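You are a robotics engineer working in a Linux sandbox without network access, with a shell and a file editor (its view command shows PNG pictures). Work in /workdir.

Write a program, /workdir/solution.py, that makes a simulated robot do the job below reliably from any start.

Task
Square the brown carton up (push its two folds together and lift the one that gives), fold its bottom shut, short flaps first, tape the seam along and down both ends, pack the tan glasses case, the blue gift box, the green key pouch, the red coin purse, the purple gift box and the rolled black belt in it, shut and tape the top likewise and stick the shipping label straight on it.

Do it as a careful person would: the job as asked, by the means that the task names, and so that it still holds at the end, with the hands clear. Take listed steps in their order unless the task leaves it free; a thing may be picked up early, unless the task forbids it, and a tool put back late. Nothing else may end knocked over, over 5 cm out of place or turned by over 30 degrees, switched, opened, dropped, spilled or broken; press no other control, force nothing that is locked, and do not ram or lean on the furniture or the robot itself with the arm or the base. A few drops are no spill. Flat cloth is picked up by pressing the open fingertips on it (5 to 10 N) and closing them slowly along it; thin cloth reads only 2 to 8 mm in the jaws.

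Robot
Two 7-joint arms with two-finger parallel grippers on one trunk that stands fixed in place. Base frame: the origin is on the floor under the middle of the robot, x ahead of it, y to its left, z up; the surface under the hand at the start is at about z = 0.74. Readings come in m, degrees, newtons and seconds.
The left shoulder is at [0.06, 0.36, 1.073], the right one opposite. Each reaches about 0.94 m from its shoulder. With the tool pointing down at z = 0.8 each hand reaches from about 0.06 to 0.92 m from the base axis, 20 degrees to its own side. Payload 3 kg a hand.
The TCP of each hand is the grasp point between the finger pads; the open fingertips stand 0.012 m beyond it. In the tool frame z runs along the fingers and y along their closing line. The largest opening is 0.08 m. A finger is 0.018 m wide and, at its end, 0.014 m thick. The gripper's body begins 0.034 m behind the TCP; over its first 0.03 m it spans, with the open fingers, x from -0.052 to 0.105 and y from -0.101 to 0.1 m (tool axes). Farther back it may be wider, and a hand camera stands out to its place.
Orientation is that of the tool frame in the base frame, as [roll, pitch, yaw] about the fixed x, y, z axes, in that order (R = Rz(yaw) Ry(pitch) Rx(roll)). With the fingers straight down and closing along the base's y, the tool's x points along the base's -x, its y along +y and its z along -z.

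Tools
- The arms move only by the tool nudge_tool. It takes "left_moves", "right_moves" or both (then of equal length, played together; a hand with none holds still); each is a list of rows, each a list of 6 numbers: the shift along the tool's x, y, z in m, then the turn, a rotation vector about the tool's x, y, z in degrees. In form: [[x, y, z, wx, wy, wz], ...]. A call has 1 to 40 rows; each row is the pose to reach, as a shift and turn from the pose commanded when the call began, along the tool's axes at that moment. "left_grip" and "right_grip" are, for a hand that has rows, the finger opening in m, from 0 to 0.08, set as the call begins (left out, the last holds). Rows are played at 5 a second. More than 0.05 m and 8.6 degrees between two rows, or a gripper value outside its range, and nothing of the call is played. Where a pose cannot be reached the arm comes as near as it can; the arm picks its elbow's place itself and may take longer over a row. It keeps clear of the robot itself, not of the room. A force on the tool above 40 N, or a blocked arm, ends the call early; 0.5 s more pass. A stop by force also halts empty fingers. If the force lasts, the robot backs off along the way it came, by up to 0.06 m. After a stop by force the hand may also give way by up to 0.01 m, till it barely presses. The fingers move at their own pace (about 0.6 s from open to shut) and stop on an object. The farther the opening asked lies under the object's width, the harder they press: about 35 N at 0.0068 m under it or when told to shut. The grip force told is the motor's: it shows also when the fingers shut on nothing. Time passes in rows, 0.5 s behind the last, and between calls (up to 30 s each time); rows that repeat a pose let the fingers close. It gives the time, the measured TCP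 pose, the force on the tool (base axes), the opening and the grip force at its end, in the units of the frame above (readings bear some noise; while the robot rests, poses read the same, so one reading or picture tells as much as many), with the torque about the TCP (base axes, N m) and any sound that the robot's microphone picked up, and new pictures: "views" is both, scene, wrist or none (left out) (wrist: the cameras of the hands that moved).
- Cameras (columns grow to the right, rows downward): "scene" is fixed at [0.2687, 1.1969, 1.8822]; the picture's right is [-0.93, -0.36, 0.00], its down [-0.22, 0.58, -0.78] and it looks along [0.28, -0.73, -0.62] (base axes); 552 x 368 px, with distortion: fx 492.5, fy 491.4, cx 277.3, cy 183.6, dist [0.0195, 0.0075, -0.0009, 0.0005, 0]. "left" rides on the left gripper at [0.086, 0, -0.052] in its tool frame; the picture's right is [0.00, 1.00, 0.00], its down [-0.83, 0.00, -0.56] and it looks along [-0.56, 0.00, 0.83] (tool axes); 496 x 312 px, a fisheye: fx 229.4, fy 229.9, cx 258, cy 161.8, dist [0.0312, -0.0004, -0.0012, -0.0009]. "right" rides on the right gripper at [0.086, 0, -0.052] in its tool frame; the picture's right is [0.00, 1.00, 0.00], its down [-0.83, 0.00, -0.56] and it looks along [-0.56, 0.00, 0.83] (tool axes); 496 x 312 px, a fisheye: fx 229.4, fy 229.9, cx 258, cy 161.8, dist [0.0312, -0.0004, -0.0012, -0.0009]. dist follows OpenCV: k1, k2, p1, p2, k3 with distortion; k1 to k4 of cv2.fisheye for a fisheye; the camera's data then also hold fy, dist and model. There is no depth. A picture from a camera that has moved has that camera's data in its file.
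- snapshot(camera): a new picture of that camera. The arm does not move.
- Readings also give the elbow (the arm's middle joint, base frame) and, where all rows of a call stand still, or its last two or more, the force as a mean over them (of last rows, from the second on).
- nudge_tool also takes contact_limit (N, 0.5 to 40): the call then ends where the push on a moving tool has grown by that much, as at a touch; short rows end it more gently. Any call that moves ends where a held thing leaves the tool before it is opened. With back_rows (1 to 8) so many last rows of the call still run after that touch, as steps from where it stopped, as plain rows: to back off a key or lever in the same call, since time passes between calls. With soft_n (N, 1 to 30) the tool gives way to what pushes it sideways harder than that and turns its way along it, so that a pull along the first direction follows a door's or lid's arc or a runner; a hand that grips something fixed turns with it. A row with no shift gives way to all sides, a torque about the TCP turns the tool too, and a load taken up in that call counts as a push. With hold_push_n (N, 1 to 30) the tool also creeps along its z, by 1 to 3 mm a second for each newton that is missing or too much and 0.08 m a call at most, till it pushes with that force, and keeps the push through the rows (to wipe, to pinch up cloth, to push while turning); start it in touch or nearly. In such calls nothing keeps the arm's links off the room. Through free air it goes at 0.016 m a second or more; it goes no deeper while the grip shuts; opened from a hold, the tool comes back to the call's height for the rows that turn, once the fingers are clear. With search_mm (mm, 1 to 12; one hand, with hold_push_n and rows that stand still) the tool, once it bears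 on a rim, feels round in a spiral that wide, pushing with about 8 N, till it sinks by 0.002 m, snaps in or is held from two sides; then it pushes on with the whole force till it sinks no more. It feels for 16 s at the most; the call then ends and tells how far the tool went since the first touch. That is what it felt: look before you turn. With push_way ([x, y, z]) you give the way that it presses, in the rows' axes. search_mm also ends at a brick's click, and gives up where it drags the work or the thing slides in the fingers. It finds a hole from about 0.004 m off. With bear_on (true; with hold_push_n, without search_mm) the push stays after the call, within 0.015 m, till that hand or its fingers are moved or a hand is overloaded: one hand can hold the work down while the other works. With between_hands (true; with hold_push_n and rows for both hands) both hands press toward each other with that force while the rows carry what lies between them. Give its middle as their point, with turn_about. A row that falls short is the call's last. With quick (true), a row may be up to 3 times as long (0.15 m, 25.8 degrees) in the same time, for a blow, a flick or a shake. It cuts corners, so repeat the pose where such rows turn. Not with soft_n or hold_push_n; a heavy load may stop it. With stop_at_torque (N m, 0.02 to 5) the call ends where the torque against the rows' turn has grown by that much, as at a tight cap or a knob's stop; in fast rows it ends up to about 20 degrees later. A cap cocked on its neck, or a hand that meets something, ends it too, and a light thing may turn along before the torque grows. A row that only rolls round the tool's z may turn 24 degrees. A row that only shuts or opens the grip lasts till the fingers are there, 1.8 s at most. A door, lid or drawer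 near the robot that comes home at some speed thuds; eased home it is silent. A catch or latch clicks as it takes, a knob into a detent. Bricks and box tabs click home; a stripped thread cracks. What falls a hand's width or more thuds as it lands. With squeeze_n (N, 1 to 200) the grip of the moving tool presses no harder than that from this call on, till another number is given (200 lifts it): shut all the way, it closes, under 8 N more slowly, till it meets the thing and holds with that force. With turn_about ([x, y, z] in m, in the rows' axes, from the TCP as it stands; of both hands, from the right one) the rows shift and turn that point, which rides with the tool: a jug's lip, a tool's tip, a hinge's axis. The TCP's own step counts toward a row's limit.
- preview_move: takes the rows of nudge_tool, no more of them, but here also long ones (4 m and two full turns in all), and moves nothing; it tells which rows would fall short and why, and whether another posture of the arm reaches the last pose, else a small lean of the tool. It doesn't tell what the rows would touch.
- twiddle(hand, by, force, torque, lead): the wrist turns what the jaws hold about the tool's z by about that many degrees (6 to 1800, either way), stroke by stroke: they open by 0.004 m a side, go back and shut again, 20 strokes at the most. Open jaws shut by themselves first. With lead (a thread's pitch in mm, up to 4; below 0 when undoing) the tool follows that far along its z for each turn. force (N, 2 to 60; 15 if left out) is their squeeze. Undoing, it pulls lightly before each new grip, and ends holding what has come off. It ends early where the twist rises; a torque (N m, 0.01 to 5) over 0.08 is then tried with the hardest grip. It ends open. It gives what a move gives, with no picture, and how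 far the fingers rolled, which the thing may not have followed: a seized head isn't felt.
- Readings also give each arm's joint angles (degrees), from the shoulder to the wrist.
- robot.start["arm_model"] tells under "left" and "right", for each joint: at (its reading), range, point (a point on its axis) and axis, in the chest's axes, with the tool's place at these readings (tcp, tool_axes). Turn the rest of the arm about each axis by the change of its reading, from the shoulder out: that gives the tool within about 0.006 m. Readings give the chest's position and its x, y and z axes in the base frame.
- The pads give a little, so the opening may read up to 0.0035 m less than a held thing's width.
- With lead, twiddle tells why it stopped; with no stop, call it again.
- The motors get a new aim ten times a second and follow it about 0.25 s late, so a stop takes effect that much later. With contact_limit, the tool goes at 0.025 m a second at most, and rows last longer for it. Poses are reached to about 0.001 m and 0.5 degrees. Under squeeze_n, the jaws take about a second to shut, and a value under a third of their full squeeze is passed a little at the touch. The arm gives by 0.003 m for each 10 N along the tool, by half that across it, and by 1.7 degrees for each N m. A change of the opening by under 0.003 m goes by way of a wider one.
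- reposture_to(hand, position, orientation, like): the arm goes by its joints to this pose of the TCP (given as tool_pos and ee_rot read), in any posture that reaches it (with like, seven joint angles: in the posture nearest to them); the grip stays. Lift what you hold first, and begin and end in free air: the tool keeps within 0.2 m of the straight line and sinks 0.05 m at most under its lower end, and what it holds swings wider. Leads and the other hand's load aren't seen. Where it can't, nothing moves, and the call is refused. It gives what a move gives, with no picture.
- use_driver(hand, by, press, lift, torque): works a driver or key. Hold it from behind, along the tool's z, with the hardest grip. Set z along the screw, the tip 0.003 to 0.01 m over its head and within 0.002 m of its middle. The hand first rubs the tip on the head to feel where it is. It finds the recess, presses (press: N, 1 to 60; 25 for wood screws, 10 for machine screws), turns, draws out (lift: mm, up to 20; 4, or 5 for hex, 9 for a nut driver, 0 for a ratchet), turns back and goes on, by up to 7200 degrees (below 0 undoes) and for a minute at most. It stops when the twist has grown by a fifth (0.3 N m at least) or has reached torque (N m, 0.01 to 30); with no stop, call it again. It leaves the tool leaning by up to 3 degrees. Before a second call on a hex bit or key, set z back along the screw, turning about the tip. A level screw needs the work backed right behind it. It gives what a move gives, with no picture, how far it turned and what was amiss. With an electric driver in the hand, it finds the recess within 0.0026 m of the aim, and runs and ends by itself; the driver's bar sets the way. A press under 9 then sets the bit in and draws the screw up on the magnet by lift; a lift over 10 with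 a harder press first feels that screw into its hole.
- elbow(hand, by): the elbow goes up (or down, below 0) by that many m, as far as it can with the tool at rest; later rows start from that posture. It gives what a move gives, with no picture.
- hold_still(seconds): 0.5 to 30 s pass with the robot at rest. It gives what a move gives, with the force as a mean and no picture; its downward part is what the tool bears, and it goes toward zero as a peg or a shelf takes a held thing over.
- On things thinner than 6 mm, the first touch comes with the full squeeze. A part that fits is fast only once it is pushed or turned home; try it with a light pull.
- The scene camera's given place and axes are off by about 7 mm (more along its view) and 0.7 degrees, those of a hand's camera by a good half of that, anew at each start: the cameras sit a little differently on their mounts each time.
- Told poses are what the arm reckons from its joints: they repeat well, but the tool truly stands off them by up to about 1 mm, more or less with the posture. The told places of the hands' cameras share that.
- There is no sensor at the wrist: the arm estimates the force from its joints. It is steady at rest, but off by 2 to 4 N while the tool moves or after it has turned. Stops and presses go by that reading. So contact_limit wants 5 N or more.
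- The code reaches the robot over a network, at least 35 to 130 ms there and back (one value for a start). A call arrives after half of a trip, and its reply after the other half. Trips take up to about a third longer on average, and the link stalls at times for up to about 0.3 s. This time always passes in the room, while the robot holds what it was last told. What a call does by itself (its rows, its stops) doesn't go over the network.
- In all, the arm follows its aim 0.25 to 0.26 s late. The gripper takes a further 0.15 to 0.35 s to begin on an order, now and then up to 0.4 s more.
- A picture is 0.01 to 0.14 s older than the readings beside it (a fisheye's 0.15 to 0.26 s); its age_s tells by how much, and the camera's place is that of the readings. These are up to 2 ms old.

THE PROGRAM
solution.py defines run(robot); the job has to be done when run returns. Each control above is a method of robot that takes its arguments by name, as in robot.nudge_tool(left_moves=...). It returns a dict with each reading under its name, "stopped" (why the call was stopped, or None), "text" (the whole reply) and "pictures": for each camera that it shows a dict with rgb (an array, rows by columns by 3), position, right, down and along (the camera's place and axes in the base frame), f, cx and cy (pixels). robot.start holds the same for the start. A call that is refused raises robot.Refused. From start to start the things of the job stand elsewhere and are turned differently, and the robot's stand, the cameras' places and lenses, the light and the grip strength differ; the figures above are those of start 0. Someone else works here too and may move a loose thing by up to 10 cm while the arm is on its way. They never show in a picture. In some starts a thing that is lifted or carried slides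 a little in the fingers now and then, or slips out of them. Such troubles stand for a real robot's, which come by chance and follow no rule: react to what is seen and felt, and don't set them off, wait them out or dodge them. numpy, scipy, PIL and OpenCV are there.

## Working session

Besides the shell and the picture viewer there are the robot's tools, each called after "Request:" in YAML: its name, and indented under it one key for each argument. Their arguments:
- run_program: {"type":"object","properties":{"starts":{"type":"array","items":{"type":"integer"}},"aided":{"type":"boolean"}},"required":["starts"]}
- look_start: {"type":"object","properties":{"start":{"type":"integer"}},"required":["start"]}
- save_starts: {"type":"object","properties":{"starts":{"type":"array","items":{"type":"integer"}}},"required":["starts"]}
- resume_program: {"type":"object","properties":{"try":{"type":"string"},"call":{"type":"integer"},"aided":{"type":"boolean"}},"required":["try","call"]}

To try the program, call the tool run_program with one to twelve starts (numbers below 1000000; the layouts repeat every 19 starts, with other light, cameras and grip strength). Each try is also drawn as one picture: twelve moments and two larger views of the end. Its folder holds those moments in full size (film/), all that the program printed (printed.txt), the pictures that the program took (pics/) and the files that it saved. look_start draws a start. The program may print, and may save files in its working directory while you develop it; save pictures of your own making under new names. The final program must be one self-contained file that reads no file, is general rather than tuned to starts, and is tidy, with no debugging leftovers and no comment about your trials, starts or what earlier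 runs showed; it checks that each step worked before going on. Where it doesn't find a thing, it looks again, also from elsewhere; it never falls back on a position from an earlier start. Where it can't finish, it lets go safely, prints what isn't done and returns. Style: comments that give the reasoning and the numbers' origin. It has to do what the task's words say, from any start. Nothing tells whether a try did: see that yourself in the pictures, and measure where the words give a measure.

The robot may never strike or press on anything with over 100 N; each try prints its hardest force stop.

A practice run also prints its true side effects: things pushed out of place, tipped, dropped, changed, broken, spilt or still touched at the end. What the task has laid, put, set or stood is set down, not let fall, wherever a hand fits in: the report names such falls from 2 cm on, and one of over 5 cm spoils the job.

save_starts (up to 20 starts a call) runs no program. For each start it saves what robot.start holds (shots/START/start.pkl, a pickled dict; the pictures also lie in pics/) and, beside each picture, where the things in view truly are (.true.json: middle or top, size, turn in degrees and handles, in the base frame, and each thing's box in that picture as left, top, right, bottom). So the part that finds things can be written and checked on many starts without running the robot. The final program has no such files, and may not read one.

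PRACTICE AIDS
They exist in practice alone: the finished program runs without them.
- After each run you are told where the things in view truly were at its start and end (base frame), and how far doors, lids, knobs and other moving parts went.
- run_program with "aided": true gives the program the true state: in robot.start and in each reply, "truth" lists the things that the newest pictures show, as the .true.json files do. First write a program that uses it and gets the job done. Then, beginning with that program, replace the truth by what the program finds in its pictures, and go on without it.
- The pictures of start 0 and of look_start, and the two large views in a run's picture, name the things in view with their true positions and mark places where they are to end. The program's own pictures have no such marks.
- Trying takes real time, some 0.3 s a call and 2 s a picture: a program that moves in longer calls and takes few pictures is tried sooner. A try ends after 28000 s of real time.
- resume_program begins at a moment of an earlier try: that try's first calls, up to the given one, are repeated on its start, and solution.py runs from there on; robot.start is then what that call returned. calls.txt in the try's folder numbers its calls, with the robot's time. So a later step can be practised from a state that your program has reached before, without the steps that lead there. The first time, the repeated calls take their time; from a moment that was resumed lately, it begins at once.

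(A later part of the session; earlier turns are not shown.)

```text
truly, parts that move: brown carton left bottom flap turns from 90 (shut) to 0 (open) degrees: 0 at the start, 0 to 150.1 on the way, 89.9 at the end; brown carton front bottom flap turns from 90 (shut) to 0 (open) degrees: 0 at the start, 0 to 90.3 on the way, 90.2 at the end; brown carton left wall turns from 90 (shut) to 0 (open) degrees: 2 at the start, 2 to 132.2 on the way, 87.8 at the end; brown carton back bottom flap turns from 90 (shut) to 0 (open) degrees: 0 at the start, 0 to 90.2 on the way, 90.1 at the end; brown carton back wall turns from 90 (shut) to 0 (open) degrees: 178 at the start, 47.8 to 178 on the way, 92.2 at the end; brown carton left top flap turns from 90 (shut) to 0 (open) degrees: 0 at the start, -69.2 to 0 on the way, -33.3 at the end; brown carton back top flap turns from 90 (shut) to 0 (open) degrees: 0 at the start, -67 to 1.5 on the way, -32.2 at the end; brown carton front top flap turns from 90 (shut) to 0 (open) degrees: 0 at the start, -67.2 to 1.1 on the way, -32.2 at the end
Trying to make room round the carton: the load slipped out of the fingers.
Trying to pack the red coin purse: the fingers cannot get at the red coin purse.
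Trying to pack the red coin purse: the fingers cannot get at the red coin purse.
Trying to pack the red coin purse: the fingers cannot get at the red coin purse.
Trying to pack the red coin purse: the fingers cannot get at the red coin purse.
Trying to pack the red coin purse: the fingers cannot get at the red coin purse.
Trying to pack the red coin purse: the fingers cannot get at the red coin purse.
Trying to pack the red coin purse: the fingers cannot get at the red coin purse.
Trying to pack the red coin purse: the fingers cannot get at the red coin purse.
Not done: pack the red coin purse; pack the green key pouch; pack the tan glasses case; pack the purple gift box; pack the rolled black belt; fold the short top flaps; turn the top's seam to the robot; fold the long top flaps; tape the top; peel the label off its feeder; lay the label on the top; press the label on; take the hands away

start 352: the program ran to its end; ended at 1268 s after 464 calls; force stops 0; side effects: none; picture: runs/082_start352/film.png
truly, at the start (base frame, m): brown carton middle [0.661, 0.109, 0.742], turned -77.0 degrees; tan glasses case middle [0.684, 0.504, 0.756], turned -168.0 degrees; brown carton inside top [0.617, 0.099, 0.828], turned -77.0 degrees; blue gift box middle [0.778, -0.435, 0.751], turned 63.0 degrees; green key pouch middle [0.593, -0.416, 0.751], turned 174.0 degrees; red coin purse middle [0.886, 0.221, 0.752], turned -104.0 degrees; purple gift box middle [0.891, -0.411, 0.754], turned 103.0 degrees; rolled black belt middle [0.673, 0.353, 0.755], turned 165.0 degrees; shipping label middle [0.769, 0.365, 0.815], turned -82.0 degrees; brown carton back bottom flap middle [0.607, -0.078, 0.752], turned to 0.0 degrees (shut 90.0, open 0.0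); brown carton back wall middle [0.699, -0.057, 0.752], turned to 178.0 degrees (shut 90.0, open 0.0); brown carton left bottom flap middle [0.565, 0.123, 0.749], turned to 0.0 degrees (shut 90.0, open 0.0); brown carton left wall middle [0.653, 0.143, 0.749], turned to 2.0 degrees (shut 90.0, open 0.0); label feeder middle [0.794, 0.369, 0.777], turned -82.0 degrees; brown carton front bottom flap middle [0.569, 0.088, 0.742], turned to 0.0 degrees (shut 90.0, open 0.0); brown carton left top flap middle [0.741, 0.163, 0.749], turned to 0.0 degrees (shut 90.0, open 0.0)
truly, at the end (base frame, m): brown carton middle [0.634, -0.088, 0.792], turned 168.0 degrees; shipping label middle [0.642, -0.046, 0.845], turned -102.0 degrees; label feeder middle [0.794, 0.369, 0.777], turned -82.0 degrees; brown carton front top flap middle [0.643, -0.046, 0.843], turned to 90.2 degrees (shut 90.0, open 0.0); brown carton back top flap middle [0.657, 0.04, 0.843], turned to 89.9 degrees (shut 90.0, open 0.0); red tape gun middle [0.79, -0.25, 0.769], turned 18.0 degrees; brown carton back wall middle [0.666, 0.083, 0.792], turned to 91.7 degrees (shut 90.0, open 0.0); brown carton right top flap middle [0.574, 0.015, 0.839], turned to 89.9 degrees (shut 90.0, open 0.0)
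truly, parts that move: brown carton back bottom flap turns from 90 (shut) to 0 (open) degrees: 0 at the start, 0 to 90 on the way, 90 at the end; brown carton back wall turns from 90 (shut) to 0 (open) degrees: 178 at the start, 48.3 to 178 on the way, 91.7 at the end; brown carton left bottom flap turns from 90 (shut) to 0 (open) degrees: 0 at the start, 0 to 150.5 on the way, 89.7 at the end; brown carton left wall turns from 90 (shut) to 0 (open) degrees: 2 at the start, 2 to 131.7 on the way, 88.3 at the end; brown carton front bottom flap turns from 90 (shut) to 0 (open) degrees: 0 at the start, 0 to 90.3 on the way, 90 at the end; brown carton left top flap turns from 90 (shut) to 0 (open) degrees: 0 at the start, -69.1 to 142.8 on the way, 89.9 at the end; brown carton back top flap turns from 90 (shut) to 0 (open) degrees: 0 at the start, -67.1 to 90.1 on the way, 89.9 at the end; brown carton front top flap turns from 90 (shut) to 0 (open) degrees: 0 at the start, -68.5 to 90.3 on the way, 90.2 at the end
Trying to make room round the carton: the carton did not slide along.
Done.

start 353: the program ran to its end; ended at 1257 s after 482 calls; force stops 0; side effects: none; picture: runs/082_start353/film.png
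truly, at the start (base frame, m): tan glasses case middle [0.602, 0.573, 0.756], turned 57.0 degrees; brown carton inside top [0.693, 0.185, 0.828], turned -90.0 degrees; blue gift box middle [0.793, -0.341, 0.751], turned 30.0 degrees; green key pouch middle [0.672, -0.406, 0.751], turned -81.0 degrees; red coin purse middle [0.743, 0.367, 0.752], turned 148.0 degrees; purple gift box middle [0.914, -0.332, 0.754], turned 66.0 degrees; rolled black belt middle [0.618, 0.445, 0.755], turned -17.0 degrees; shipping label middle [0.848, 0.45, 0.815], turned -90.0 degrees; brown carton left bottom flap middle [0.648, 0.22, 0.749], turned to 0.0 degrees (shut 90.0, open 0.0); brown carton back bottom flap middle [0.644, 0.015, 0.752], turned to 0.0 degrees (shut 90.0, open 0.0); brown carton front bottom flap middle [0.644, 0.185, 0.742], turned to 0.0 degrees (shut 90.0, open 0.0); red tape gun middle [0.752, -0.2, 0.769], turned 0.0 degrees; brown carton back wall middle [0.738, 0.015, 0.752], turned to 178.0 degrees (shut 90.0, open 0.0); brown carton left wall middle [0.738, 0.22, 0.749], turned to 2.0 degrees (shut 90.0, open 0.0); brown carton back top flap middle [0.832, 0.015, 0.752], turned to 0.0 degrees (shut 90.0, open 0.0); brown carton left top flap middle [0.828, 0.22, 0.749], turned to 0.0 degrees (shut 90.0, open 0.0)
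truly, at the end (base frame, m): brown carton middle [0.631, -0.06, 0.792], turned 169.0 degrees; shipping label middle [0.637, -0.018, 0.845], turned -101.0 degrees; brown carton back top flap middle [0.651, 0.069, 0.843], turned to 90.1 degrees (shut 90.0, open 0.0); brown carton back wall middle [0.659, 0.111, 0.792], turned to 91.6 degrees (shut 90.0, open 0.0); brown carton right top flap middle [0.568, 0.041, 0.839], turned to 89.9 degrees (shut 90.0, open 0.0); red tape gun middle [0.746, -0.2, 0.769], turned 0.0 degrees; brown carton right wall middle [0.525, 0.048, 0.792], turned to 88.4 degrees (shut 90.0, open 0.0); brown carton front top flap middle [0.639, -0.018, 0.843], turned to 90.2 degrees (shut 90.0, open 0.0); label feeder middle [0.874, 0.45, 0.777], turned -90.0 degrees
truly, parts that move: brown carton left bottom flap turns from 90 (shut) to 0 (open) degrees: 0 at the start, 0 to 150.1 on the way, 89.7 at the end; brown carton back bottom flap turns from 90 (shut) to 0 (open) degrees: 0 at the start, 0 to 90.2 on the way, 90 at the end; brown carton front bottom flap turns from 90 (shut) to 0 (open) degrees: 0 at the start, -0.2 to 90.3 on the way, 90 at the end; brown carton back wall turns from 90 (shut) to 0 (open) degrees: 178 at the start, 48.8 to 178 on the way, 91.6 at the end; brown carton left wall turns from 90 (shut) to 0 (open) degrees: 2 at the start, 2 to 131.2 on the way, 88.4 at the end; brown carton back top flap turns from 90 (shut) to 0 (open) degrees: 0 at the start, -67.4 to 90.3 on the way, 90.1 at the end; brown carton left top flap turns from 90 (shut) to 0 (open) degrees: 0 at the start, -67.4 to 142.8 on the way, 89.9 at the end; brown carton front top flap turns from 90 (shut) to 0 (open) degrees: 0 at the start, -66.7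 to 90.3 on the way, 90.2 at the end
Trying to pack the rolled black belt: the fingers shut to 0.000 m on the rolled black belt.
Done.

start 354: the program ran to its end; ended at 1348 s after 524 calls; force stops 0; side effects: none; picture: runs/082_start354/film.png
truly, at the start (base frame, m): brown carton middle [0.738, 0.185, 0.742], turned -90.0 degrees; tan glasses case middle [0.621, 0.502, 0.756], turned -87.0 degrees; brown carton inside top [0.693, 0.185, 0.828], turned -90.0 degrees; blue gift box middle [0.763, -0.32, 0.751], turned -2.0 degrees; green key pouch middle [0.686, -0.401, 0.751], turned 168.0 degrees; red coin purse middle [0.939, 0.263, 0.752], turned 51.0 degrees; purple gift box middle [0.887, -0.383, 0.754], turned 143.0 degrees; rolled black belt middle [0.753, 0.417, 0.755], turned -167.0 degrees; shipping label middle [0.848, 0.45, 0.815], turned -90.0 degrees; brown carton back bottom flap middle [0.644, 0.015, 0.752], turned to 0.0 degrees (shut 90.0, open 0.0); brown carton back wall middle [0.738, 0.015, 0.752], turned to 178.0 degrees (shut 90.0, open 0.0); red tape gun middle [0.752, -0.2, 0.769], turned 0.0 degrees; brown carton back top flap middle [0.832, 0.015, 0.752], turned to 0.0 degrees (shut 90.0, open 0.0); brown carton left bottom flap middle [0.648, 0.22, 0.749], turned to 0.0 degrees (shut 90.0, open 0.0); brown carton front bottom flap middle [0.644, 0.185, 0.742], turned to 0.0 degrees (shut 90.0, open 0.0); brown carton left wall middle [0.738, 0.22, 0.749], turned to 2.0 degrees (shut 90.0, open 0.0)
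truly, at the end (base frame, m): brown carton middle [0.632, -0.058, 0.792], turned 170.0 degrees; shipping label middle [0.638, -0.017, 0.845], turned -100.0 degrees; brown carton back top flap middle [0.65, 0.071, 0.843], turned to 89.9 degrees (shut 90.0, open 0.0); brown carton back wall middle [0.658, 0.114, 0.792], turned to 91.8 degrees (shut 90.0, open 0.0); brown carton right top flap middle [0.568, 0.043, 0.839], turned to 89.8 degrees (shut 90.0, open 0.0); red tape gun middle [0.746, -0.195, 0.769], turned 2.0 degrees; brown carton right wall middle [0.525, 0.049, 0.792], turned to 88.2 degrees (shut 90.0, open 0.0); brown carton front top flap middle [0.64, -0.016, 0.843], turned to 90.1 degrees (shut 90.0, open 0.0); label feeder middle [0.874, 0.45, 0.777], turned -90.0 degrees
truly, parts that move: brown carton back bottom flap turns from 90 (shut) to 0 (open) degrees: 0 at the start, 0 to 90.1 on the way, 90 at the end; brown carton back wall turns from 90 (shut) to 0 (open) degrees: 178 at the start, 48.1 to 178 on the way, 91.8 at the end; brown carton back top flap turns from 90 (shut) to 0 (open) degrees: 0 at the start, -68 to 90.1 on the way, 89.9 at the end; brown carton left bottom flap turns from 90 (shut) to 0 (open) degrees: 0 at the start, 0 to 149.2 on the way, 89.7 at the end; brown carton front bottom flap turns from 90 (shut) to 0 (open) degrees: 0 at the start, 0 to 90.3 on the way, 90 at the end; brown carton left wall turns from 90 (shut) to 0 (open) degrees: 2 at the start, 2 to 131.9 on the way, 88.2 at the end; brown carton left top flap turns from 90 (shut) to 0 (open) degrees: 0 at the start, -68.1 to 142.7 on the way, 89.8 at the end; brown carton front top flap turns from 90 (shut) to 0 (open) degrees: 0 at the start, -67.4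 to 90.3 on the way, 90.1 at the end
Trying to tape the top: no tape is seen on the far wall.
Done.

start 355: the program ran to its end; ended at 1290 s after 486 calls; force stops 0; side effects: none; picture: runs/082_start355/film.png
truly, at the start (base frame, m): brown carton middle [0.74, 0.131, 0.742], turned -94.0 degrees; tan glasses case middle [0.641, 0.493, 0.756], turned 31.0 degrees; brown carton inside top [0.696, 0.134, 0.828], turned -94.0 degrees; blue gift box middle [0.716, -0.388, 0.751], turned -26.0 degrees; green key pouch middle [0.584, -0.386, 0.751], turned 49.0 degrees; red coin purse middle [0.695, 0.333, 0.752], turned -156.0 degrees; purple gift box middle [0.837, -0.381, 0.754], turned 169.0 degrees; rolled black belt middle [0.59, 0.314, 0.755], turned -162.0 degrees; shipping label middle [0.821, 0.357, 0.815], turned -82.0 degrees; brown carton right bottom flap middle [0.637, -0.067, 0.745], turned to -0.0 degrees (shut 90.0, open 0.0); brown carton back bottom flap middle [0.635, -0.032, 0.752], turned to 0.0 degrees (shut 90.0, open 0.0); red tape gun middle [0.718, -0.228, 0.769], turned -10.0 degrees; brown carton back wall middle [0.729, -0.038, 0.752], turned to 178.0 degrees (shut 90.0, open 0.0); brown carton back top flap middle [0.823, -0.044, 0.752], turned to 0.0 degrees (shut 90.0, open 0.0); brown carton left bottom flap middle [0.653, 0.172, 0.749], turned to 0.0 degrees (shut 90.0, open 0.0); brown carton front bottom flap middle [0.646, 0.137, 0.742], turned to 0.0 degrees (shut 90.0, open 0.0)
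truly, at the end (base frame, m): brown carton middle [0.634, -0.078, 0.792], turned 169.0 degrees; shipping label middle [0.642, -0.035, 0.845], turned -101.0 degrees; red tape gun middle [0.713, -0.224, 0.769], turned -9.0 degrees; brown carton back top flap middle [0.655, 0.051, 0.843], turned to 90.1 degrees (shut 90.0, open 0.0); brown carton back wall middle [0.663, 0.093, 0.792], turned to 91.7 degrees (shut 90.0, open 0.0); label feeder middle [0.847, 0.36, 0.777], turned -82.0 degrees; brown carton front top flap middle [0.643, -0.036, 0.843], turned to 90.2 degrees (shut 90.0, open 0.0); brown carton right top flap middle [0.572, 0.024, 0.839], turned to 89.9 degrees (shut 90.0, open 0.0)
truly, parts that move: brown carton right bottom flap turns from 90 (shut) to 0 (open) degrees: -0 at the start, -0 to 149.3 on the way, 89.7 at the end; brown carton back bottom flap turns from 90 (shut) to 0 (open) degrees: 0 at the start, 0 to 90.3 on the way, 90 at the end; brown carton back wall turns from 90 (shut) to 0 (open) degrees: 178 at the start, 48.4 to 178 on the way, 91.7 at the end; brown carton back top flap turns from 90 (shut) to 0 (open) degrees: 0 at the start, -68.5 to 90.3 on the way, 90.1 at the end; brown carton left bottom flap turns from 90 (shut) to 0 (open) degrees: 0 at the start, 0 to 149.4 on the way, 89.7 at the end; brown carton front bottom flap turns from 90 (shut) to 0 (open) degrees: 0 at the start, -0.1 to 90.3 on the way, 90 at the end; brown carton left wall turns from 90 (shut) to 0 (open) degrees: 2 at the start, 2 to 131.6 on the way, 88.3 at the end; brown carton left top flap turns from 90 (shut) to 0 (open) degrees: 0 at the start, -68 to 142.7 on the way, 89.9 at the end
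Trying to pack the rolled black belt: the load slipped out of the fingers.
Done.

start 356: the program ran to its end; ended at 1217 s after 460 calls; force stops 0; side effects: none; picture: runs/082_start356/film.png
truly, at the start (base frame, m): tan glasses case middle [0.595, 0.487, 0.756], turned 85.0 degrees; brown carton inside top [0.678, 0.226, 0.828], turned -99.0 degrees; blue gift box middle [0.69, -0.403, 0.751], turned 49.0 degrees; green key pouch middle [0.643, -0.31, 0.751], turned 1.0 degrees; red coin purse middle [0.733, 0.552, 0.752], turned -172.0 degrees; purple gift box middle [0.82, -0.335, 0.754], turned 39.0 degrees; rolled black belt middle [0.715, 0.412, 0.755], turned 70.0 degrees; shipping label middle [0.856, 0.486, 0.815], turned -108.0 degrees; red tape gun middle [0.73, -0.196, 0.769], turned 5.0 degrees; brown carton left bottom flap middle [0.638, 0.267, 0.749], turned to 0.0 degrees (shut 90.0, open 0.0); brown carton front bottom flap middle [0.629, 0.233, 0.742], turned to 0.0 degrees (shut 90.0, open 0.0); brown carton right bottom flap middle [0.602, 0.03, 0.745], turned to -0.0 degrees (shut 90.0, open 0.0); brown carton back wall middle [0.696, 0.051, 0.752], turned to 178.0 degrees (shut 90.0, open 0.0); brown carton back bottom flap middle [0.603, 0.065, 0.752], turned to 0.0 degrees (shut 90.0, open 0.0); brown carton back top flap middle [0.789, 0.037, 0.752], turned to 0.0 degrees (shut 90.0, open 0.0); brown carton left wall middle [0.727, 0.254, 0.749], turned to 2.0 degrees (shut 90.0, open 0.0)
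truly, at the end (base frame, m): brown carton middle [0.629, -0.047, 0.792], turned 171.0 degrees; shipping label middle [0.636, -0.003, 0.845], turned -97.0 degrees; brown carton back top flap middle [0.644, 0.083, 0.843], turned to 89.9 degrees (shut 90.0, open 0.0); brown carton back wall middle [0.651, 0.126, 0.792], turned to 91.8 degrees (shut 90.0, open 0.0); brown carton right top flap middle [0.562, 0.053, 0.839], turned to 89.9 degrees (shut 90.0, open 0.0); red tape gun middle [0.725, -0.191, 0.769], turned 7.0 degrees; brown carton right wall middle [0.519, 0.058, 0.792], turned to 88.2 degrees (shut 90.0, open 0.0); brown carton front top flap middle [0.636, -0.004, 0.843], turned to 90.2 degrees (shut 90.0, open 0.0)
truly, parts that move: brown carton left bottom flap turns from 90 (shut) to 0 (open) degrees: 0 at the start, 0 to 150.6 on the way, 89.7 at the end; brown carton front bottom flap turns from 90 (shut) to 0 (open) degrees: 0 at the start, 0 to 90.3 on the way, 90 at the end; brown carton right bottom flap turns from 90 (shut) to 0 (open) degrees: -0 at the start, -0 to 150 on the way, 89.7 at the end; brown carton back wall turns from 90 (shut) to 0 (open) degrees: 178 at the start, 47.8 to 178 on the way, 91.8 at the end; brown carton back bottom flap turns from 90 (shut) to 0 (open) degrees: 0 at the start, 0 to 90.1 on the way, 90 at the end; brown carton back top flap turns from 90 (shut) to 0 (open) degrees: 0 at the start, -67 to 90.1 on the way, 89.9 at the end; brown carton left wall turns from 90 (shut) to 0 (open) degrees: 2 at the start, 2 to 132.2 on the way, 88.2 at the end; brown carton front top flap turns from 90 (shut) to 0 (open) degrees: 0 at the start, -67.9 to 90.3 on the way, 90.2 at the end
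Done.
```

View /workdir/runs/082_start347/film.png

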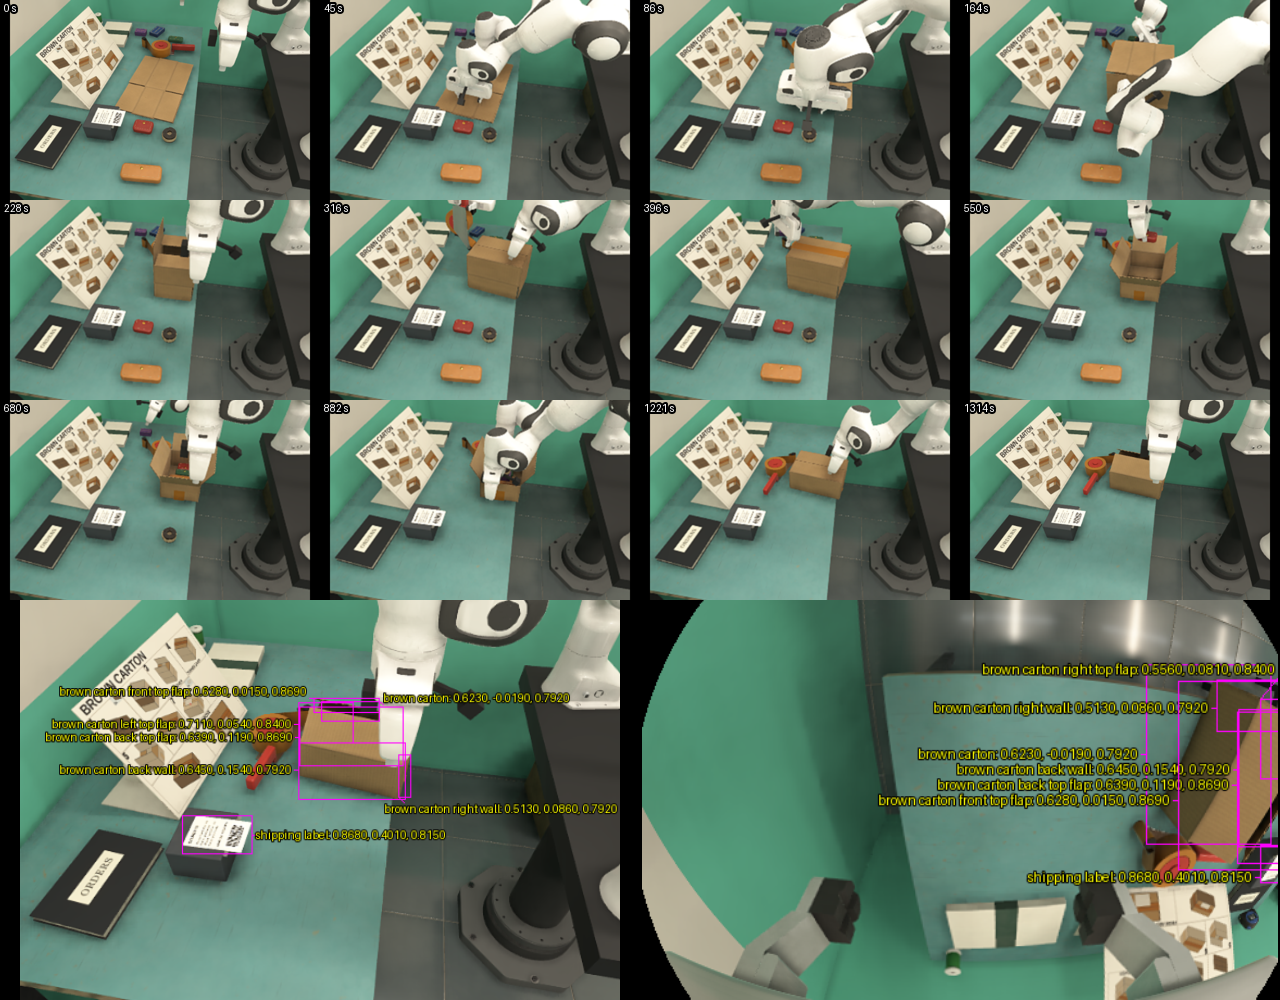

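```bash
cd /workdir; ls runs/082_start347 runs/082_start347/film; ls runs/082_start347/pics | grep png | tail -50 | tr '\n' ' '; sed -n '365,482p' runs/082_start347/calls.txt | cut -c1-150; cat dev/pics.py dev/mont.py
```

```text
runs/082_start347:
calls.txt
film
film.png
pics
printed.txt
solution.py

runs/082_start347/film:
00_0s.png
01_45s.png
02_86s.png
03_164s.png
04_228s.png
05_316s.png
06_396s.png
07_550s.png
08_680s.png
09_882s.png
10_1221s.png
11_1314s.png
363_left.png 364_right.png 373_left.png 374_right.png 382_left.png 383_right.png 389_right.png 395_right.png 401_left.png 402_right.png 405_left.png 406_right.png 408_left.png 409_right.png 411_left.png 412_right.png 414_left.png 415_right.png 420_right.png 426_right.png 434_left.png 435_right.png 437_left.png 438_right.png 440_left.png 441_right.png 443_left.png 444_right.png 446_left.png 447_right.png 458_left.png 459_right.png 461_left.png 462_right.png 472_left.png 473_right.png 476_left.png 477_right.png 488_left.png 489_right.png 491_left.png 492_right.png 503_left.png 504_right.png 506_left.png 507_right.png 517_left.png 518_right.png 520_left.png 521_right.png 365 994.4 s snapshot
366 1004.4 s nudge_tool
367 1004.5 s snapshot
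368 1004.7 s snapshot
369 1008.8 s nudge_tool
370 1008.9 s snapshot
371 1009.1 s snapshot
372 1014.8 s nudge_tool
373 1019.4 s nudge_tool
374 1022.2 s nudge_tool
375 1026.8 s nudge_tool
376 1026.8 s snapshot
377 1028.4 s nudge_tool
378 1030.6 s nudge_tool
379 1031.6 s nudge_tool
380 1033.0 s nudge_tool
381 1034.1 s nudge_tool
382 1034.2 s snapshot
383 1036.6 s nudge_tool
384 1042.8 s nudge_tool
385 1045.9 s nudge_tool
386 1051.0 s nudge_tool
387 1052.3 s reposture_to
388 1055.3 s nudge_tool
389 1055.4 s snapshot
390 1055.6 s snapshot
391 1058.8 s nudge_tool
392 1058.9 s snapshot
393 1059.1 s snapshot
394 1063.8 s nudge_tool
395 1063.9 s snapshot
396 1064.1 s snapshot
397 1073.5 s nudge_tool
398 1073.5 s snapshot
399 1073.8 s snapshot
400 1077.8 s nudge_tool
401 1077.9 s snapshot
402 1078.2 s snapshot
403 1083.9 s nudge_tool
404 1088.5 s nudge_tool
405 1091.2 s nudge_tool
406 1095.1 s nudge_tool
407 1098.6 s reposture_to
408 1102.4 s nudge_tool
409 1106.0 s nudge_tool
410 1109.4 s nudge_tool
411 1114.0 s nudge_tool
412 1114.1 s snapshot
413 1114.3 s snapshot
414 1118.3 s nudge_tool
415 1118.4 s snapshot
416 1118.7 s snapshot
417 1124.3 s nudge_tool
418 1128.9 s nudge_tool
419 1131.7 s nudge_tool
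420 1135.4 s nudge_tool
421 1139.0 s reposture_to
422 1142.7 s nudge_tool
423 1146.3 s nudge_tool
424 1149.7 s nudge_tool
425 1154.3 s nudge_tool
426 1154.4 s snapshot
427 1154.6 s snapshot
428 1158.6 s nudge_tool
429 1158.7 s snapshot
430 1158.9 s snapshot
431 1164.8 s nudge_tool
432 1169.3 s nudge_tool
433 1172.1 s nudge_tool
434 1176.0 s nudge_tool
435 1179.5 s reposture_to
436 1183.2 s nudge_tool
437 1186.8 s nudge_tool
438 1190.3 s nudge_tool
439 1191.4 s reposture_to
440 1196.0 s nudge_tool
441 1196.1 s snapshot
442 1196.3 s snapshot
443 1200.5 s nudge_tool
444 1200.6 s snapshot
445 1200.8 s snapshot
446 1206.4 s nudge_tool
447 1211.0 s nudge_tool
448 1213.7 s nudge_tool
449 1217.5 s nudge_tool
450 1221.2 s reposture_to
451 1224.9 s nudge_tool
452 1228.6 s nudge_tool
453 1232.0 s nudge_tool
454 1236.6 s nudge_tool
455 1236.7 s snapshot
456 1236.9 s snapshot
457 1241.0 s nudge_tool
458 1241.1 s snapshot
459 1241.3 s snapshot
460 1247.0 s nudge_tool
461 1251.5 s nudge_tool
462 1254.3 s nudge_tool
463 1258.2 s nudge_tool
464 1261.9 s reposture_to
465 1265.5 s nudge_tool
466 1269.1 s nudge_tool
467 1272.5 s nudge_tool
468 1277.2 s nudge_tool
469 1277.2 s snapshot
470 1277.5 s snapshot
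471 1281.6 s nudge_tool
472 1281.7 s snapshot
473 1281.9 s snapshot
474 1287.8 s nudge_tool
475 1292.4 s nudge_tool
476 1295.2 s nudge_tool
477 1298.8 s nudge_tool
478 1302.4 s reposture_to
479 1306.0 s nudge_tool
480 1309.5 s nudge_tool
481 1312.9 s nudge_tool
482 1314.2 s reposture_to
#!/usr/bin/env python3
# pics.py run call... -> picture files of these snapshot calls
import sys,glob,re
def pics(run):
    R=glob.glob('/workdir/runs/'+run+'*')[-1]
    calls=[int(re.match(r'\s*(\d+)',l)[1]) for l in open(R+'/calls.txt') if 'snapshot' in l]
    fs=[f for f in sorted(glob.glob(R+'/pics/*.png'),key=lambda f:int(f.split('/')[-1].split('_')[0])) if not f.split('/')[-1].startswith('000')]
    return dict(zip(calls,fs[-len(calls):]))
if __name__=='__main__':
    P=pics(sys.argv[1]); print(*([P[int(c)] for c in sys.argv[2:]] if sys.argv[2:] else P))
import sys,glob,numpy as np,cv2
# usage: mont.py out scale cols files...   (wrist pictures are turned upright)
out,sc,cols=sys.argv[1],float(sys.argv[2]),int(sys.argv[3]); ims=[]
for f in sys.argv[4:]:
    im=cv2.imread(f)
    if ('_left' in f or '_right' in f) : im=im[::-1,::-1]
    im=cv2.resize(im,None,fx=sc,fy=sc,interpolation=cv2.INTER_CUBIC if sc>1 else cv2.INTER_AREA)
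    cv2.putText(im,f.split('/')[-1][:-4],(5,16),0,0.55,(0,255,255),1,cv2.LINE_AA); ims.append(im)
H=max(i.shape[0] for i in ims);W=max(i.shape[1] for i in ims); rows=-(-len(ims)//cols)
M=np.zeros((rows*H,cols*W,3),np.uint8)
for k,im in enumerate(ims): M[k//cols*H:k//cols*H+im.shape[0],k%cols*W:k%cols*W+im.shape[1]]=im
cv2.imwrite(out,M)
```

```bash
cd /workdir && sed -n '338,366p' runs/082_start347/calls.txt | tr '\n' ';'; python3 dev/mont.py /tmp/m.png 0.8 3 $(python3 dev/pics.py 082_start347 360 365 376 382 389 390 392 395 396)
```

```text
338 942.7 s nudge_tool;339 942.8 s snapshot;340 943.0 s snapshot;341 947.8 s nudge_tool;342 949.1 s reposture_to;343 953.7 s nudge_tool;344 956.5 s nudge_tool;345 959.5 s nudge_tool;346 959.5 s snapshot;347 961.1 s nudge_tool;348 963.3 s nudge_tool;349 964.5 s nudge_tool;350 965.8 s nudge_tool;351 967.0 s nudge_tool;352 967.1 s snapshot;353 969.5 s nudge_tool;354 975.8 s nudge_tool;355 980.9 s nudge_tool;356 982.4 s reposture_to;357 985.4 s nudge_tool;358 985.5 s snapshot;359 985.7 s snapshot;360 989.0 s nudge_tool;361 989.0 s snapshot;362 989.3 s snapshot;363 994.1 s nudge_tool;364 994.1 s snapshot;365 994.4 s snapshot;366 1004.4 s nudge_tool;Traceback (most recent call last):
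  File "/workdir/dev/pics.py", line 10, in <module>
    P=pics(sys.argv[1]); print(*([P[int(c)] for c in sys.argv[2:]] if sys.argv[2:] else P))
                                  ~^^^^^^^^
KeyError: 360
Traceback (most recent call last):
  File "/workdir/dev/mont.py", line 9, in <module>
    H=max(i.shape[0] for i in ims);W=max(i.shape[1] for i in ims); rows=-(-len(ims)//cols)
ValueError: max() iterable argument is empty
```

```bash
cd /workdir && python3 dev/mont.py /tmp/m.png 0.8 3 $(python3 dev/pics.py 082_start347 346 352 359 365 376 382 390 395 396)
```

```text
(no output)
```

View /tmp/m.png

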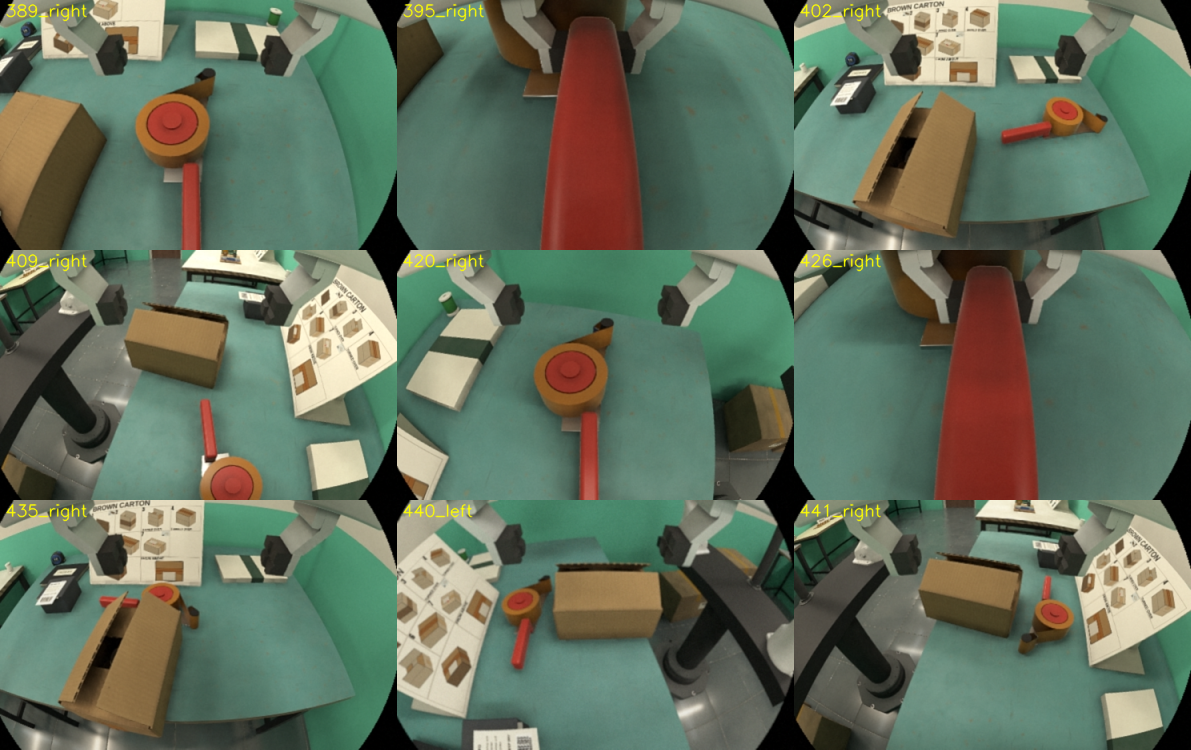

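View /workdir/runs/082_start351/film.png

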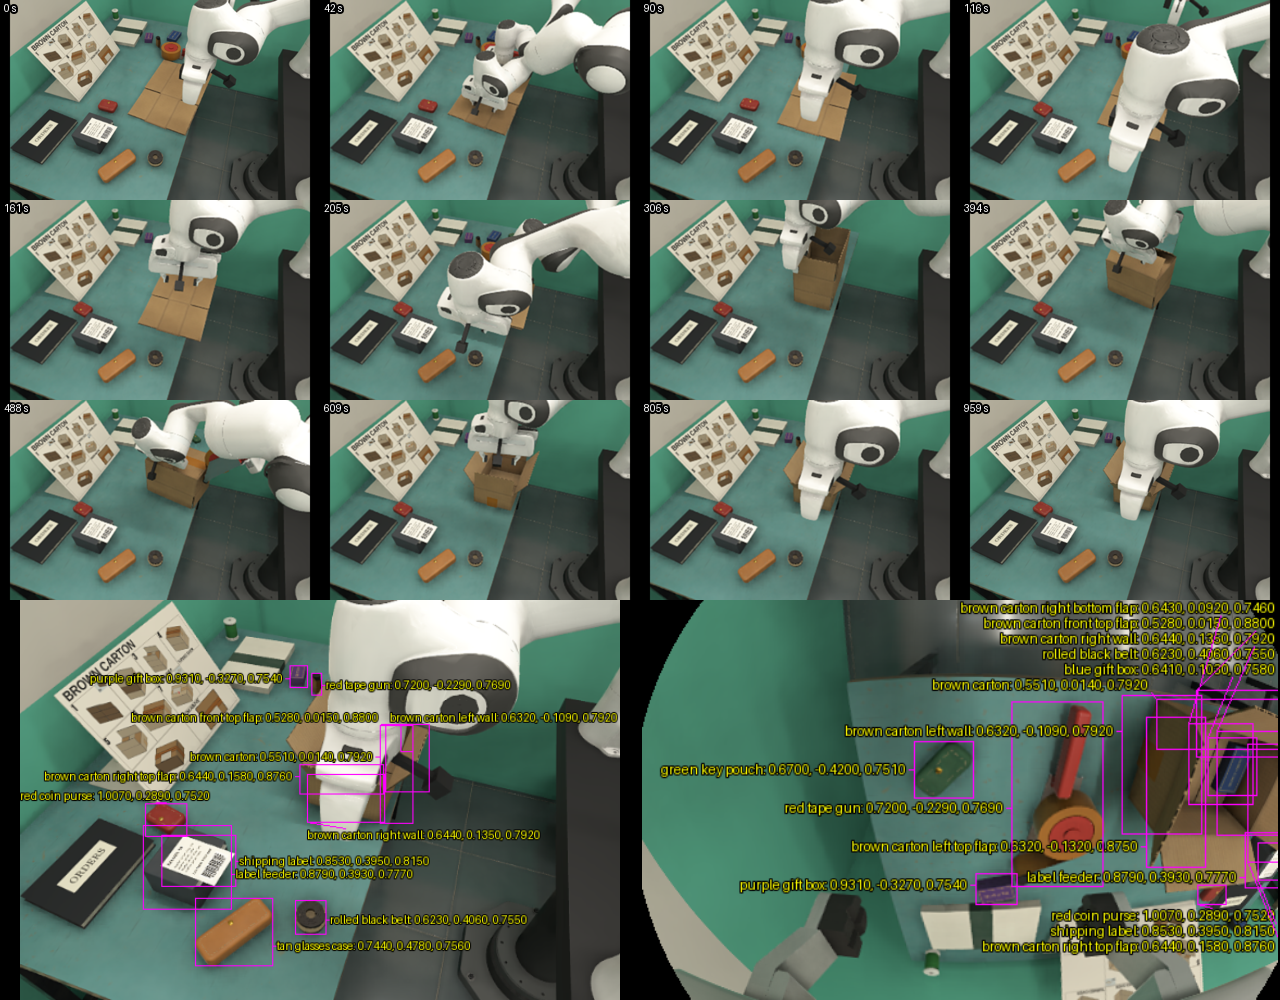

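```bash
cd /workdir && sed -n '18,80p' runs/082_start351/calls.txt | sed 's/ s nudge_tool/n/; s/ s snapshot/S/' | tr '\n' ';'; python3 dev/pics.py 082_start351 | cut -c1-200
```

```text
18 47.8S;19 48.1S;20 59.5n;21 64.2n;22 64.3S;23 66.4n;24 67.2n;25 68.8n;26 70.1n;27 71.3n;28 72.7n;29 73.8n;30 75.2n;31 76.9n;32 77.0S;33 89.5n;34 95.8n;35 96.0S;36 97.5n;37 99.7n;38 101.3n;39 102.7n;40 107.9n;41 113.3n;42 116.4n;43 116.5S;44 116.9S;45 120.1n;46 120.2S;47 120.5S;48 125.3n;49 125.5S;50 125.7S;51 145.1n;52 145.2S;53 145.5S;54 149.4n;55 149.6S;56 149.9S;57 153.1n;58 155.6n;59 156.6n;60 157.8n;61 160.8n;62 161.0S;63 161.2S;64 172.2n;65 172.4S;66 172.6S;67 177.4n;68 178.9n;69 181.3n;70 182.6n;71 185.2n;72 188.2n;73 193.7n;74 194.7n;75 195.5n;76 196.8n;77 198.0n;78 199.2n;79 201.4n;80 205.1n;2 3 5 6 8 9 11 12 18 19 22 32 35 43 44 46 47 49 50 52 53 55 56 62 63 65 66 86 87 89 90 97 98 105 106 116 117 124 125 131 137 141 171 178 179 183 185 189 190 200 201 207 208 217 218 225 231 241 243 244
```

```bash
cd /workdir && python3 dev/mont.py /tmp/m.png 0.8 3 $(python3 dev/pics.py 082_start351 22 32 35 43 46 49 52 55 62)
```

```text
(no output)
```

View /tmp/m.png

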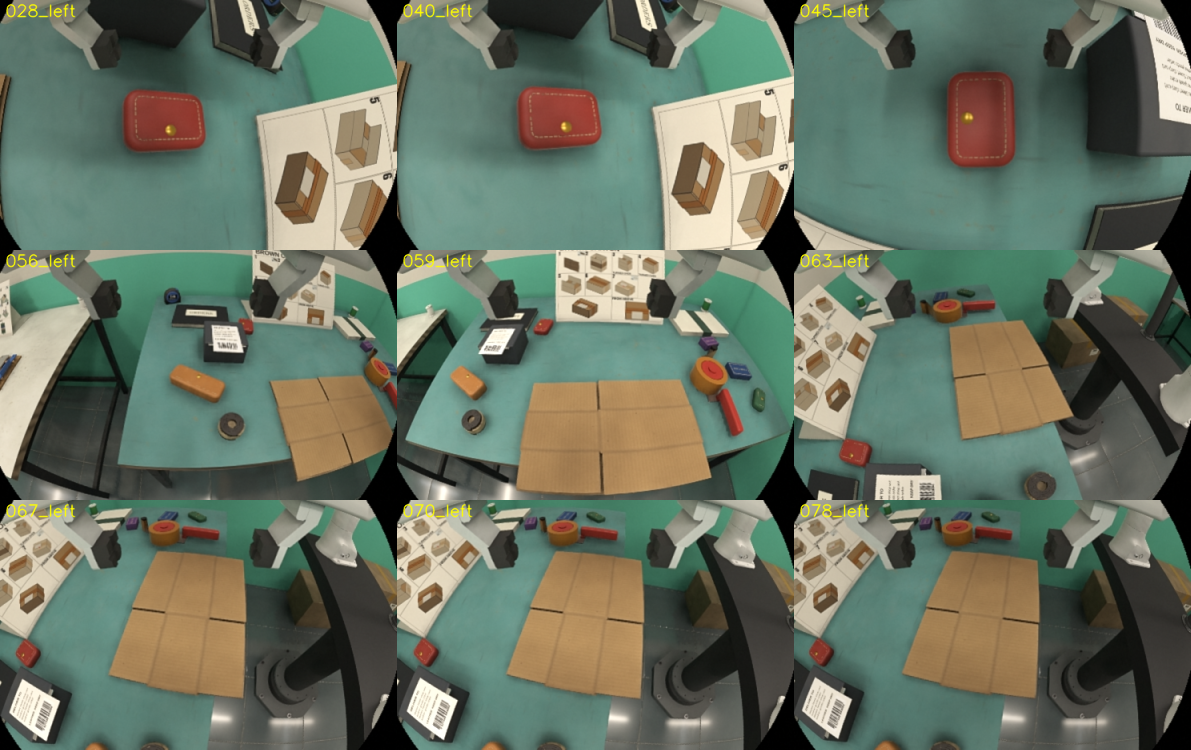

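```bash
cd /workdir && grep -hE '^(FALLEN|LOST)' runs/0[4-8]*/log.txt /dev/null -H | sed 's#runs/##; s#/log.txt:FALLEN##' | cut -c1-150 | awk '{k=$1; sub(/^[0-9]+_/,"",k); key=k $2 $3 $4 $5; if(!(key in s)){s[key]=1; print}}' | tail -50; echo; for r in 072 079 082; do grep -H 'Trying' runs/${r}_*/printed.txt | sed 's#runs/##; s#/printed.txt:Trying to##' | uniq -c | cut -c1-140; done
```

```text
071_start206 red coin purse 692 358 784 yaw -18 tilt 3 f0.87 ([0.693, 0.359, 0.784], -18.0, 0)
071_start206 red coin purse 637 373 752 yaw -22 tilt 0 f0.90 ([0.639, 0.373, 0.752], -22.0, 0)
071_start206 blue gift box on its side 678 -413 762 yaw -13 tilt 86 f0.86 ([0.678, -0.412, 0.763], -13.0, 13)
071_start206 blue gift box 681 -405 763 yaw -13 tilt 13 f0.85 ([0.682, -0.404, 0.763], -13.0, 13)
071_start206 blue gift box 620 -405 751 yaw -0 tilt 0 f0.97 ([0.62, -0.405, 0.751], 0.0, 0)
075_start319 purple gift box 832 -478 754 yaw -89 tilt 0 f0.96 ([0.833, -0.48, 0.754], -90.0, 0)
075_start321 green key pouch 626 -266 751 yaw 31 tilt 0 f0.94 ([0.627, -0.266, 0.751], 31.0, 0)
075_start321 rolled black belt 667 305 755 yaw 41 tilt 0 f0.91 ([0.668, 0.305, 0.755], -139.0, 0)
075_start321 rolled black belt 651 317 755 yaw -41 tilt 0 f0.92 ([0.653, 0.317, 0.755], -130.0, 0)
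075_start322 green key pouch 626 -495 751 yaw 35 tilt 0 f0.97 ([0.624, -0.494, 0.751], 34.0, 0)
075_start327 rolled black belt 814 671 755 yaw 50 tilt 0 f0.99 ([0.815, 0.671, 0.755], 113.0, 0)
077_start304 tape gun 693 -365 751 mid 734 -368 776 yaw -41 tilt 15 f0.96 ([0.733, -0.368, 0.777], -41.0, 15)
077_start305 tape gun 731 -309 752 mid 771 -301 778 yaw -26 tilt 18 f0.94 ([0.771, -0.301, 0.778], -26.0, 18)
077_start305 tape gun 674 -343 746 mid 701 -359 781 yaw -54 tilt 12 f0.97 ([0.701, -0.358, 0.782], -54.0, 12)
077_start308 tape gun 710 -120 740 mid 747 -129 769 yaw -40 tilt 0 f0.96 ([0.747, -0.13, 0.769], -40.0, 0)
077_start308/log.txt:LOST {'name': 'red tape gun', 'centre': [0.681, -0.076, 0.789], 'size': [0.307, 0.125, 0.058], 'yaw': -59.0, 'tilt': 90, 'foot_to
077_start311/log.txt:LOST None
077_start312 tape gun 759 -256 752 mid 798 -245 778 yaw -23 tilt 18 f0.94 ([0.798, -0.245, 0.778], -23.0, 18)
077_start312 tape gun 631 -304 760 mid 673 -296 782 yaw -27 tilt 19 f0.95 ([0.674, -0.296, 0.781], -27.0, 18)
077_start312 tape gun 649 -186 749 mid 676 -215 775 yaw -82 tilt 12 f0.92 ([0.676, -0.215, 0.775], -82.0, 13)
077_start314 tape gun 722 -326 740 mid 760 -330 769 yaw -33 tilt 0 f0.93 ([0.761, -0.331, 0.769], -33.0, 0)
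077_start314 tape gun 763 -332 749 mid 776 -362 783 yaw -100 tilt 11 f0.96 ([0.776, -0.362, 0.784], -100.0, 11)
077_start314/log.txt:LOST None
077_start317 tape gun 675 -286 749 mid 714 -292 776 yaw -43 tilt 13 f0.96 ([0.715, -0.292, 0.776], -43.0, 14)
077_start317 tape gun 727 -333 759 mid 754 -364 782 yaw -85 tilt 17 f0.95 ([0.753, -0.362, 0.782], -86.0, 19)
077_start318 tape gun 757 -283 754 mid 789 -290 789 yaw -46 tilt 13 f0.95 ([0.788, -0.29, 0.789], -46.0, 13)
077_start318 tape gun 740 -283 752 mid 768 -299 787 yaw -62 tilt 12 f0.94 ([0.766, -0.3, 0.787], -63.0, 12)
077_start321 tape gun 764 -230 740 mid 801 -222 769 yaw -15 tilt 0 f0.91 ([0.797, -0.227, 0.777], -17.0, 15)
077_start321/log.txt:LOST {'name': 'red tape gun', 'centre': [0.884, -0.277, 0.773], 'size': [0.307, 0.125, 0.058], 'yaw': -163.0, 'tilt': 176, 'foot_
078_start308 tape gun 684 -137 740 mid 707 -167 769 yaw -79 tilt 0 f0.68 ([0.706, -0.168, 0.769], -79.0, 0)
078_start308 tape gun 686 -119 740 mid 701 -154 769 yaw -93 tilt 0 f0.90 ([0.7, -0.154, 0.769], -94.0, 0)
078_start308 tape gun 734 -16 740 mid 743 -53 769 yaw -104 tilt 0 f0.94 ([0.742, -0.053, 0.769], -105.0, 0)
078_start308/log.txt:LOST None
078_start309 tape gun 708 -240 740 mid 730 -271 769 yaw -81 tilt 0 f0.85 ([0.731, -0.272, 0.769], -82.0, 0)
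078_start309 tape gun 678 -196 751 mid 709 -222 777 yaw -77 tilt 15 f0.92 ([0.709, -0.223, 0.777], -77.0, 16)
078_start309/log.txt:LOST {'name': 'red tape gun', 'centre': [0.863, -0.19, 0.767], 'size': [0.307, 0.125, 0.058], 'yaw': -59.0, 'tilt': 176, 'foot_to
078_start311 tape gun 720 -172 748 mid 743 -196 781 yaw -79 tilt 10 f0.94 ([0.742, -0.197, 0.782], -79.0, 10)
078_start311 tape gun 705 -197 750 mid 731 -219 784 yaw -76 tilt 12 f0.94 ([0.73, -0.22, 0.785], -76.0, 12)
078_start311 tape gun 730 -201 745 mid 733 -234 780 yaw -95 tilt 21 f0.94 ([0.732, -0.234, 0.78], -96.0, 20)
078_start311/log.txt:LOST {'name': 'red tape gun', 'centre': [0.832, -0.087, 0.789], 'size': [0.307, 0.125, 0.058], 'yaw': -107.0, 'tilt': 90, 'foot_t
078_start314 tape gun 723 -309 740 mid 727 -347 769 yaw -111 tilt 0 f0.90 ([0.728, -0.347, 0.775], -112.0, 10)
078_start314 tape gun 707 -317 740 mid 722 -352 769 yaw -93 tilt 0 f0.90 ([0.723, -0.35, 0.775], -94.0, 9)
078_start314 tape gun 763 -322 740 mid 770 -360 769 yaw -106 tilt 0 f0.89 ([0.772, -0.358, 0.776], -106.0, 12)
078_start314 tape gun 794 -236 740 mid 785 -273 769 yaw -129 tilt 0 f0.90 ([0.786, -0.274, 0.769], -129.0, 0)
078_start320 tape gun 702 -310 747 mid 724 -336 780 yaw -82 tilt 10 f0.96 ([0.724, -0.336, 0.78], -82.0, 9)
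078_start320 tape gun 711 -333 748 mid 732 -360 782 yaw -86 tilt 10 f0.97 ([0.731, -0.36, 0.783], -86.0, 10)
078_start320 tape gun 727 -311 746 mid 744 -344 777 yaw -97 tilt 11 f0.98 ([0.744, -0.343, 0.777], -97.0, 11)
078_start320 tape gun 664 -300 752 mid 684 -335 778 yaw -98 tilt 19 f0.68 ([0.684, -0.335, 0.778], -98.0, 18)
078_start321 tape gun 702 -265 767 mid 726 -295 797 yaw -78 tilt 0 f0.99 ([0.726, -0.295, 0.797], -79.0, 0)
078_start321 tape gun 727 -283 746 mid 737 -313 781 yaw -78 tilt 26 f0.99 ([0.736, -0.313, 0.782], -78.0, 26)

      1 072_start304 make room round the carton: the hand felt nothing where it was to press.
      4 072_start304 tape the bottom: the tape gun has turned in the fingers.
      1 072_start304 tape the bottom: no tape came off the roll on the far wall.
      1 072_start306 pack the blue gift box: the load slipped out of the fingers.
      1 072_start308 lay the label on the top: a hand could not reach its pose.
      1 072_start309 tape the bottom: the load slipped out of the fingers.
      1 072_start309 pack the tan glasses case: the load slipped out of the fingers.
      1 072_start309 pack the purple gift box: the load slipped out of the fingers.
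      1 072_start309 pack the purple gift box: the hand felt nothing where it was to press.
      1 072_start313 pack the red coin purse: the load slipped out of the fingers.
      5 072_start313 pack the purple gift box: the fingers cannot get at the purple gift box.
      1 079_start333 pack the rolled black belt: the fingers shut to 0.000 m on the rolled black belt.
      1 079_start333 tape the top: a move was stopped: stopped in row 9 (right hand): the force on the tool passed its limit at 40 N (the re
      1 079_start334 pack the tan glasses case: the load slipped out of the fingers.
      1 079_start334 pack the purple gift box: the load slipped out of the fingers.
      1 079_start335 square the carton up: a move was stopped: stopped in row 4 (left hand): the force on the tool passed its limit at 40 N 
      1 079_start335 tape the top: the tape gun has turned in the fingers.
      1 079_start336 make room round the carton: the hand felt nothing where it was to press.
      1 079_start336 make room round the carton: the carton did not slide along.
      1 079_start338 make room round the carton: the carton did not slide along.
      8 079_start346 pack the rolled black belt: the fingers cannot get at the rolled black belt.
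      1 082_start343 make room round the carton: the hand felt nothing where it was to press.
      1 082_start343 make room round the carton: the carton did not slide along.
      1 082_start345 make room round the carton: the hand felt nothing where it was to press.
      2 082_start347 tape the top: the load slipped out of the fingers.
      6 082_start347 tape the top: a hand could not reach its pose.
      1 082_start350 pack the tan glasses case: the hand felt nothing where it was to press.
      1 082_start351 make room round the carton: the load slipped out of the fingers.
      8 082_start351 pack the red coin purse: the fingers cannot get at the red coin purse.
      1 082_start352 make room round the carton: the carton did not slide along.
      1 082_start353 pack the rolled black belt: the fingers shut to 0.000 m on the rolled black belt.
      1 082_start354 tape the top: no tape is seen on the far wall.
      1 082_start355 pack the rolled black belt: the load slipped out of the fingers.
```

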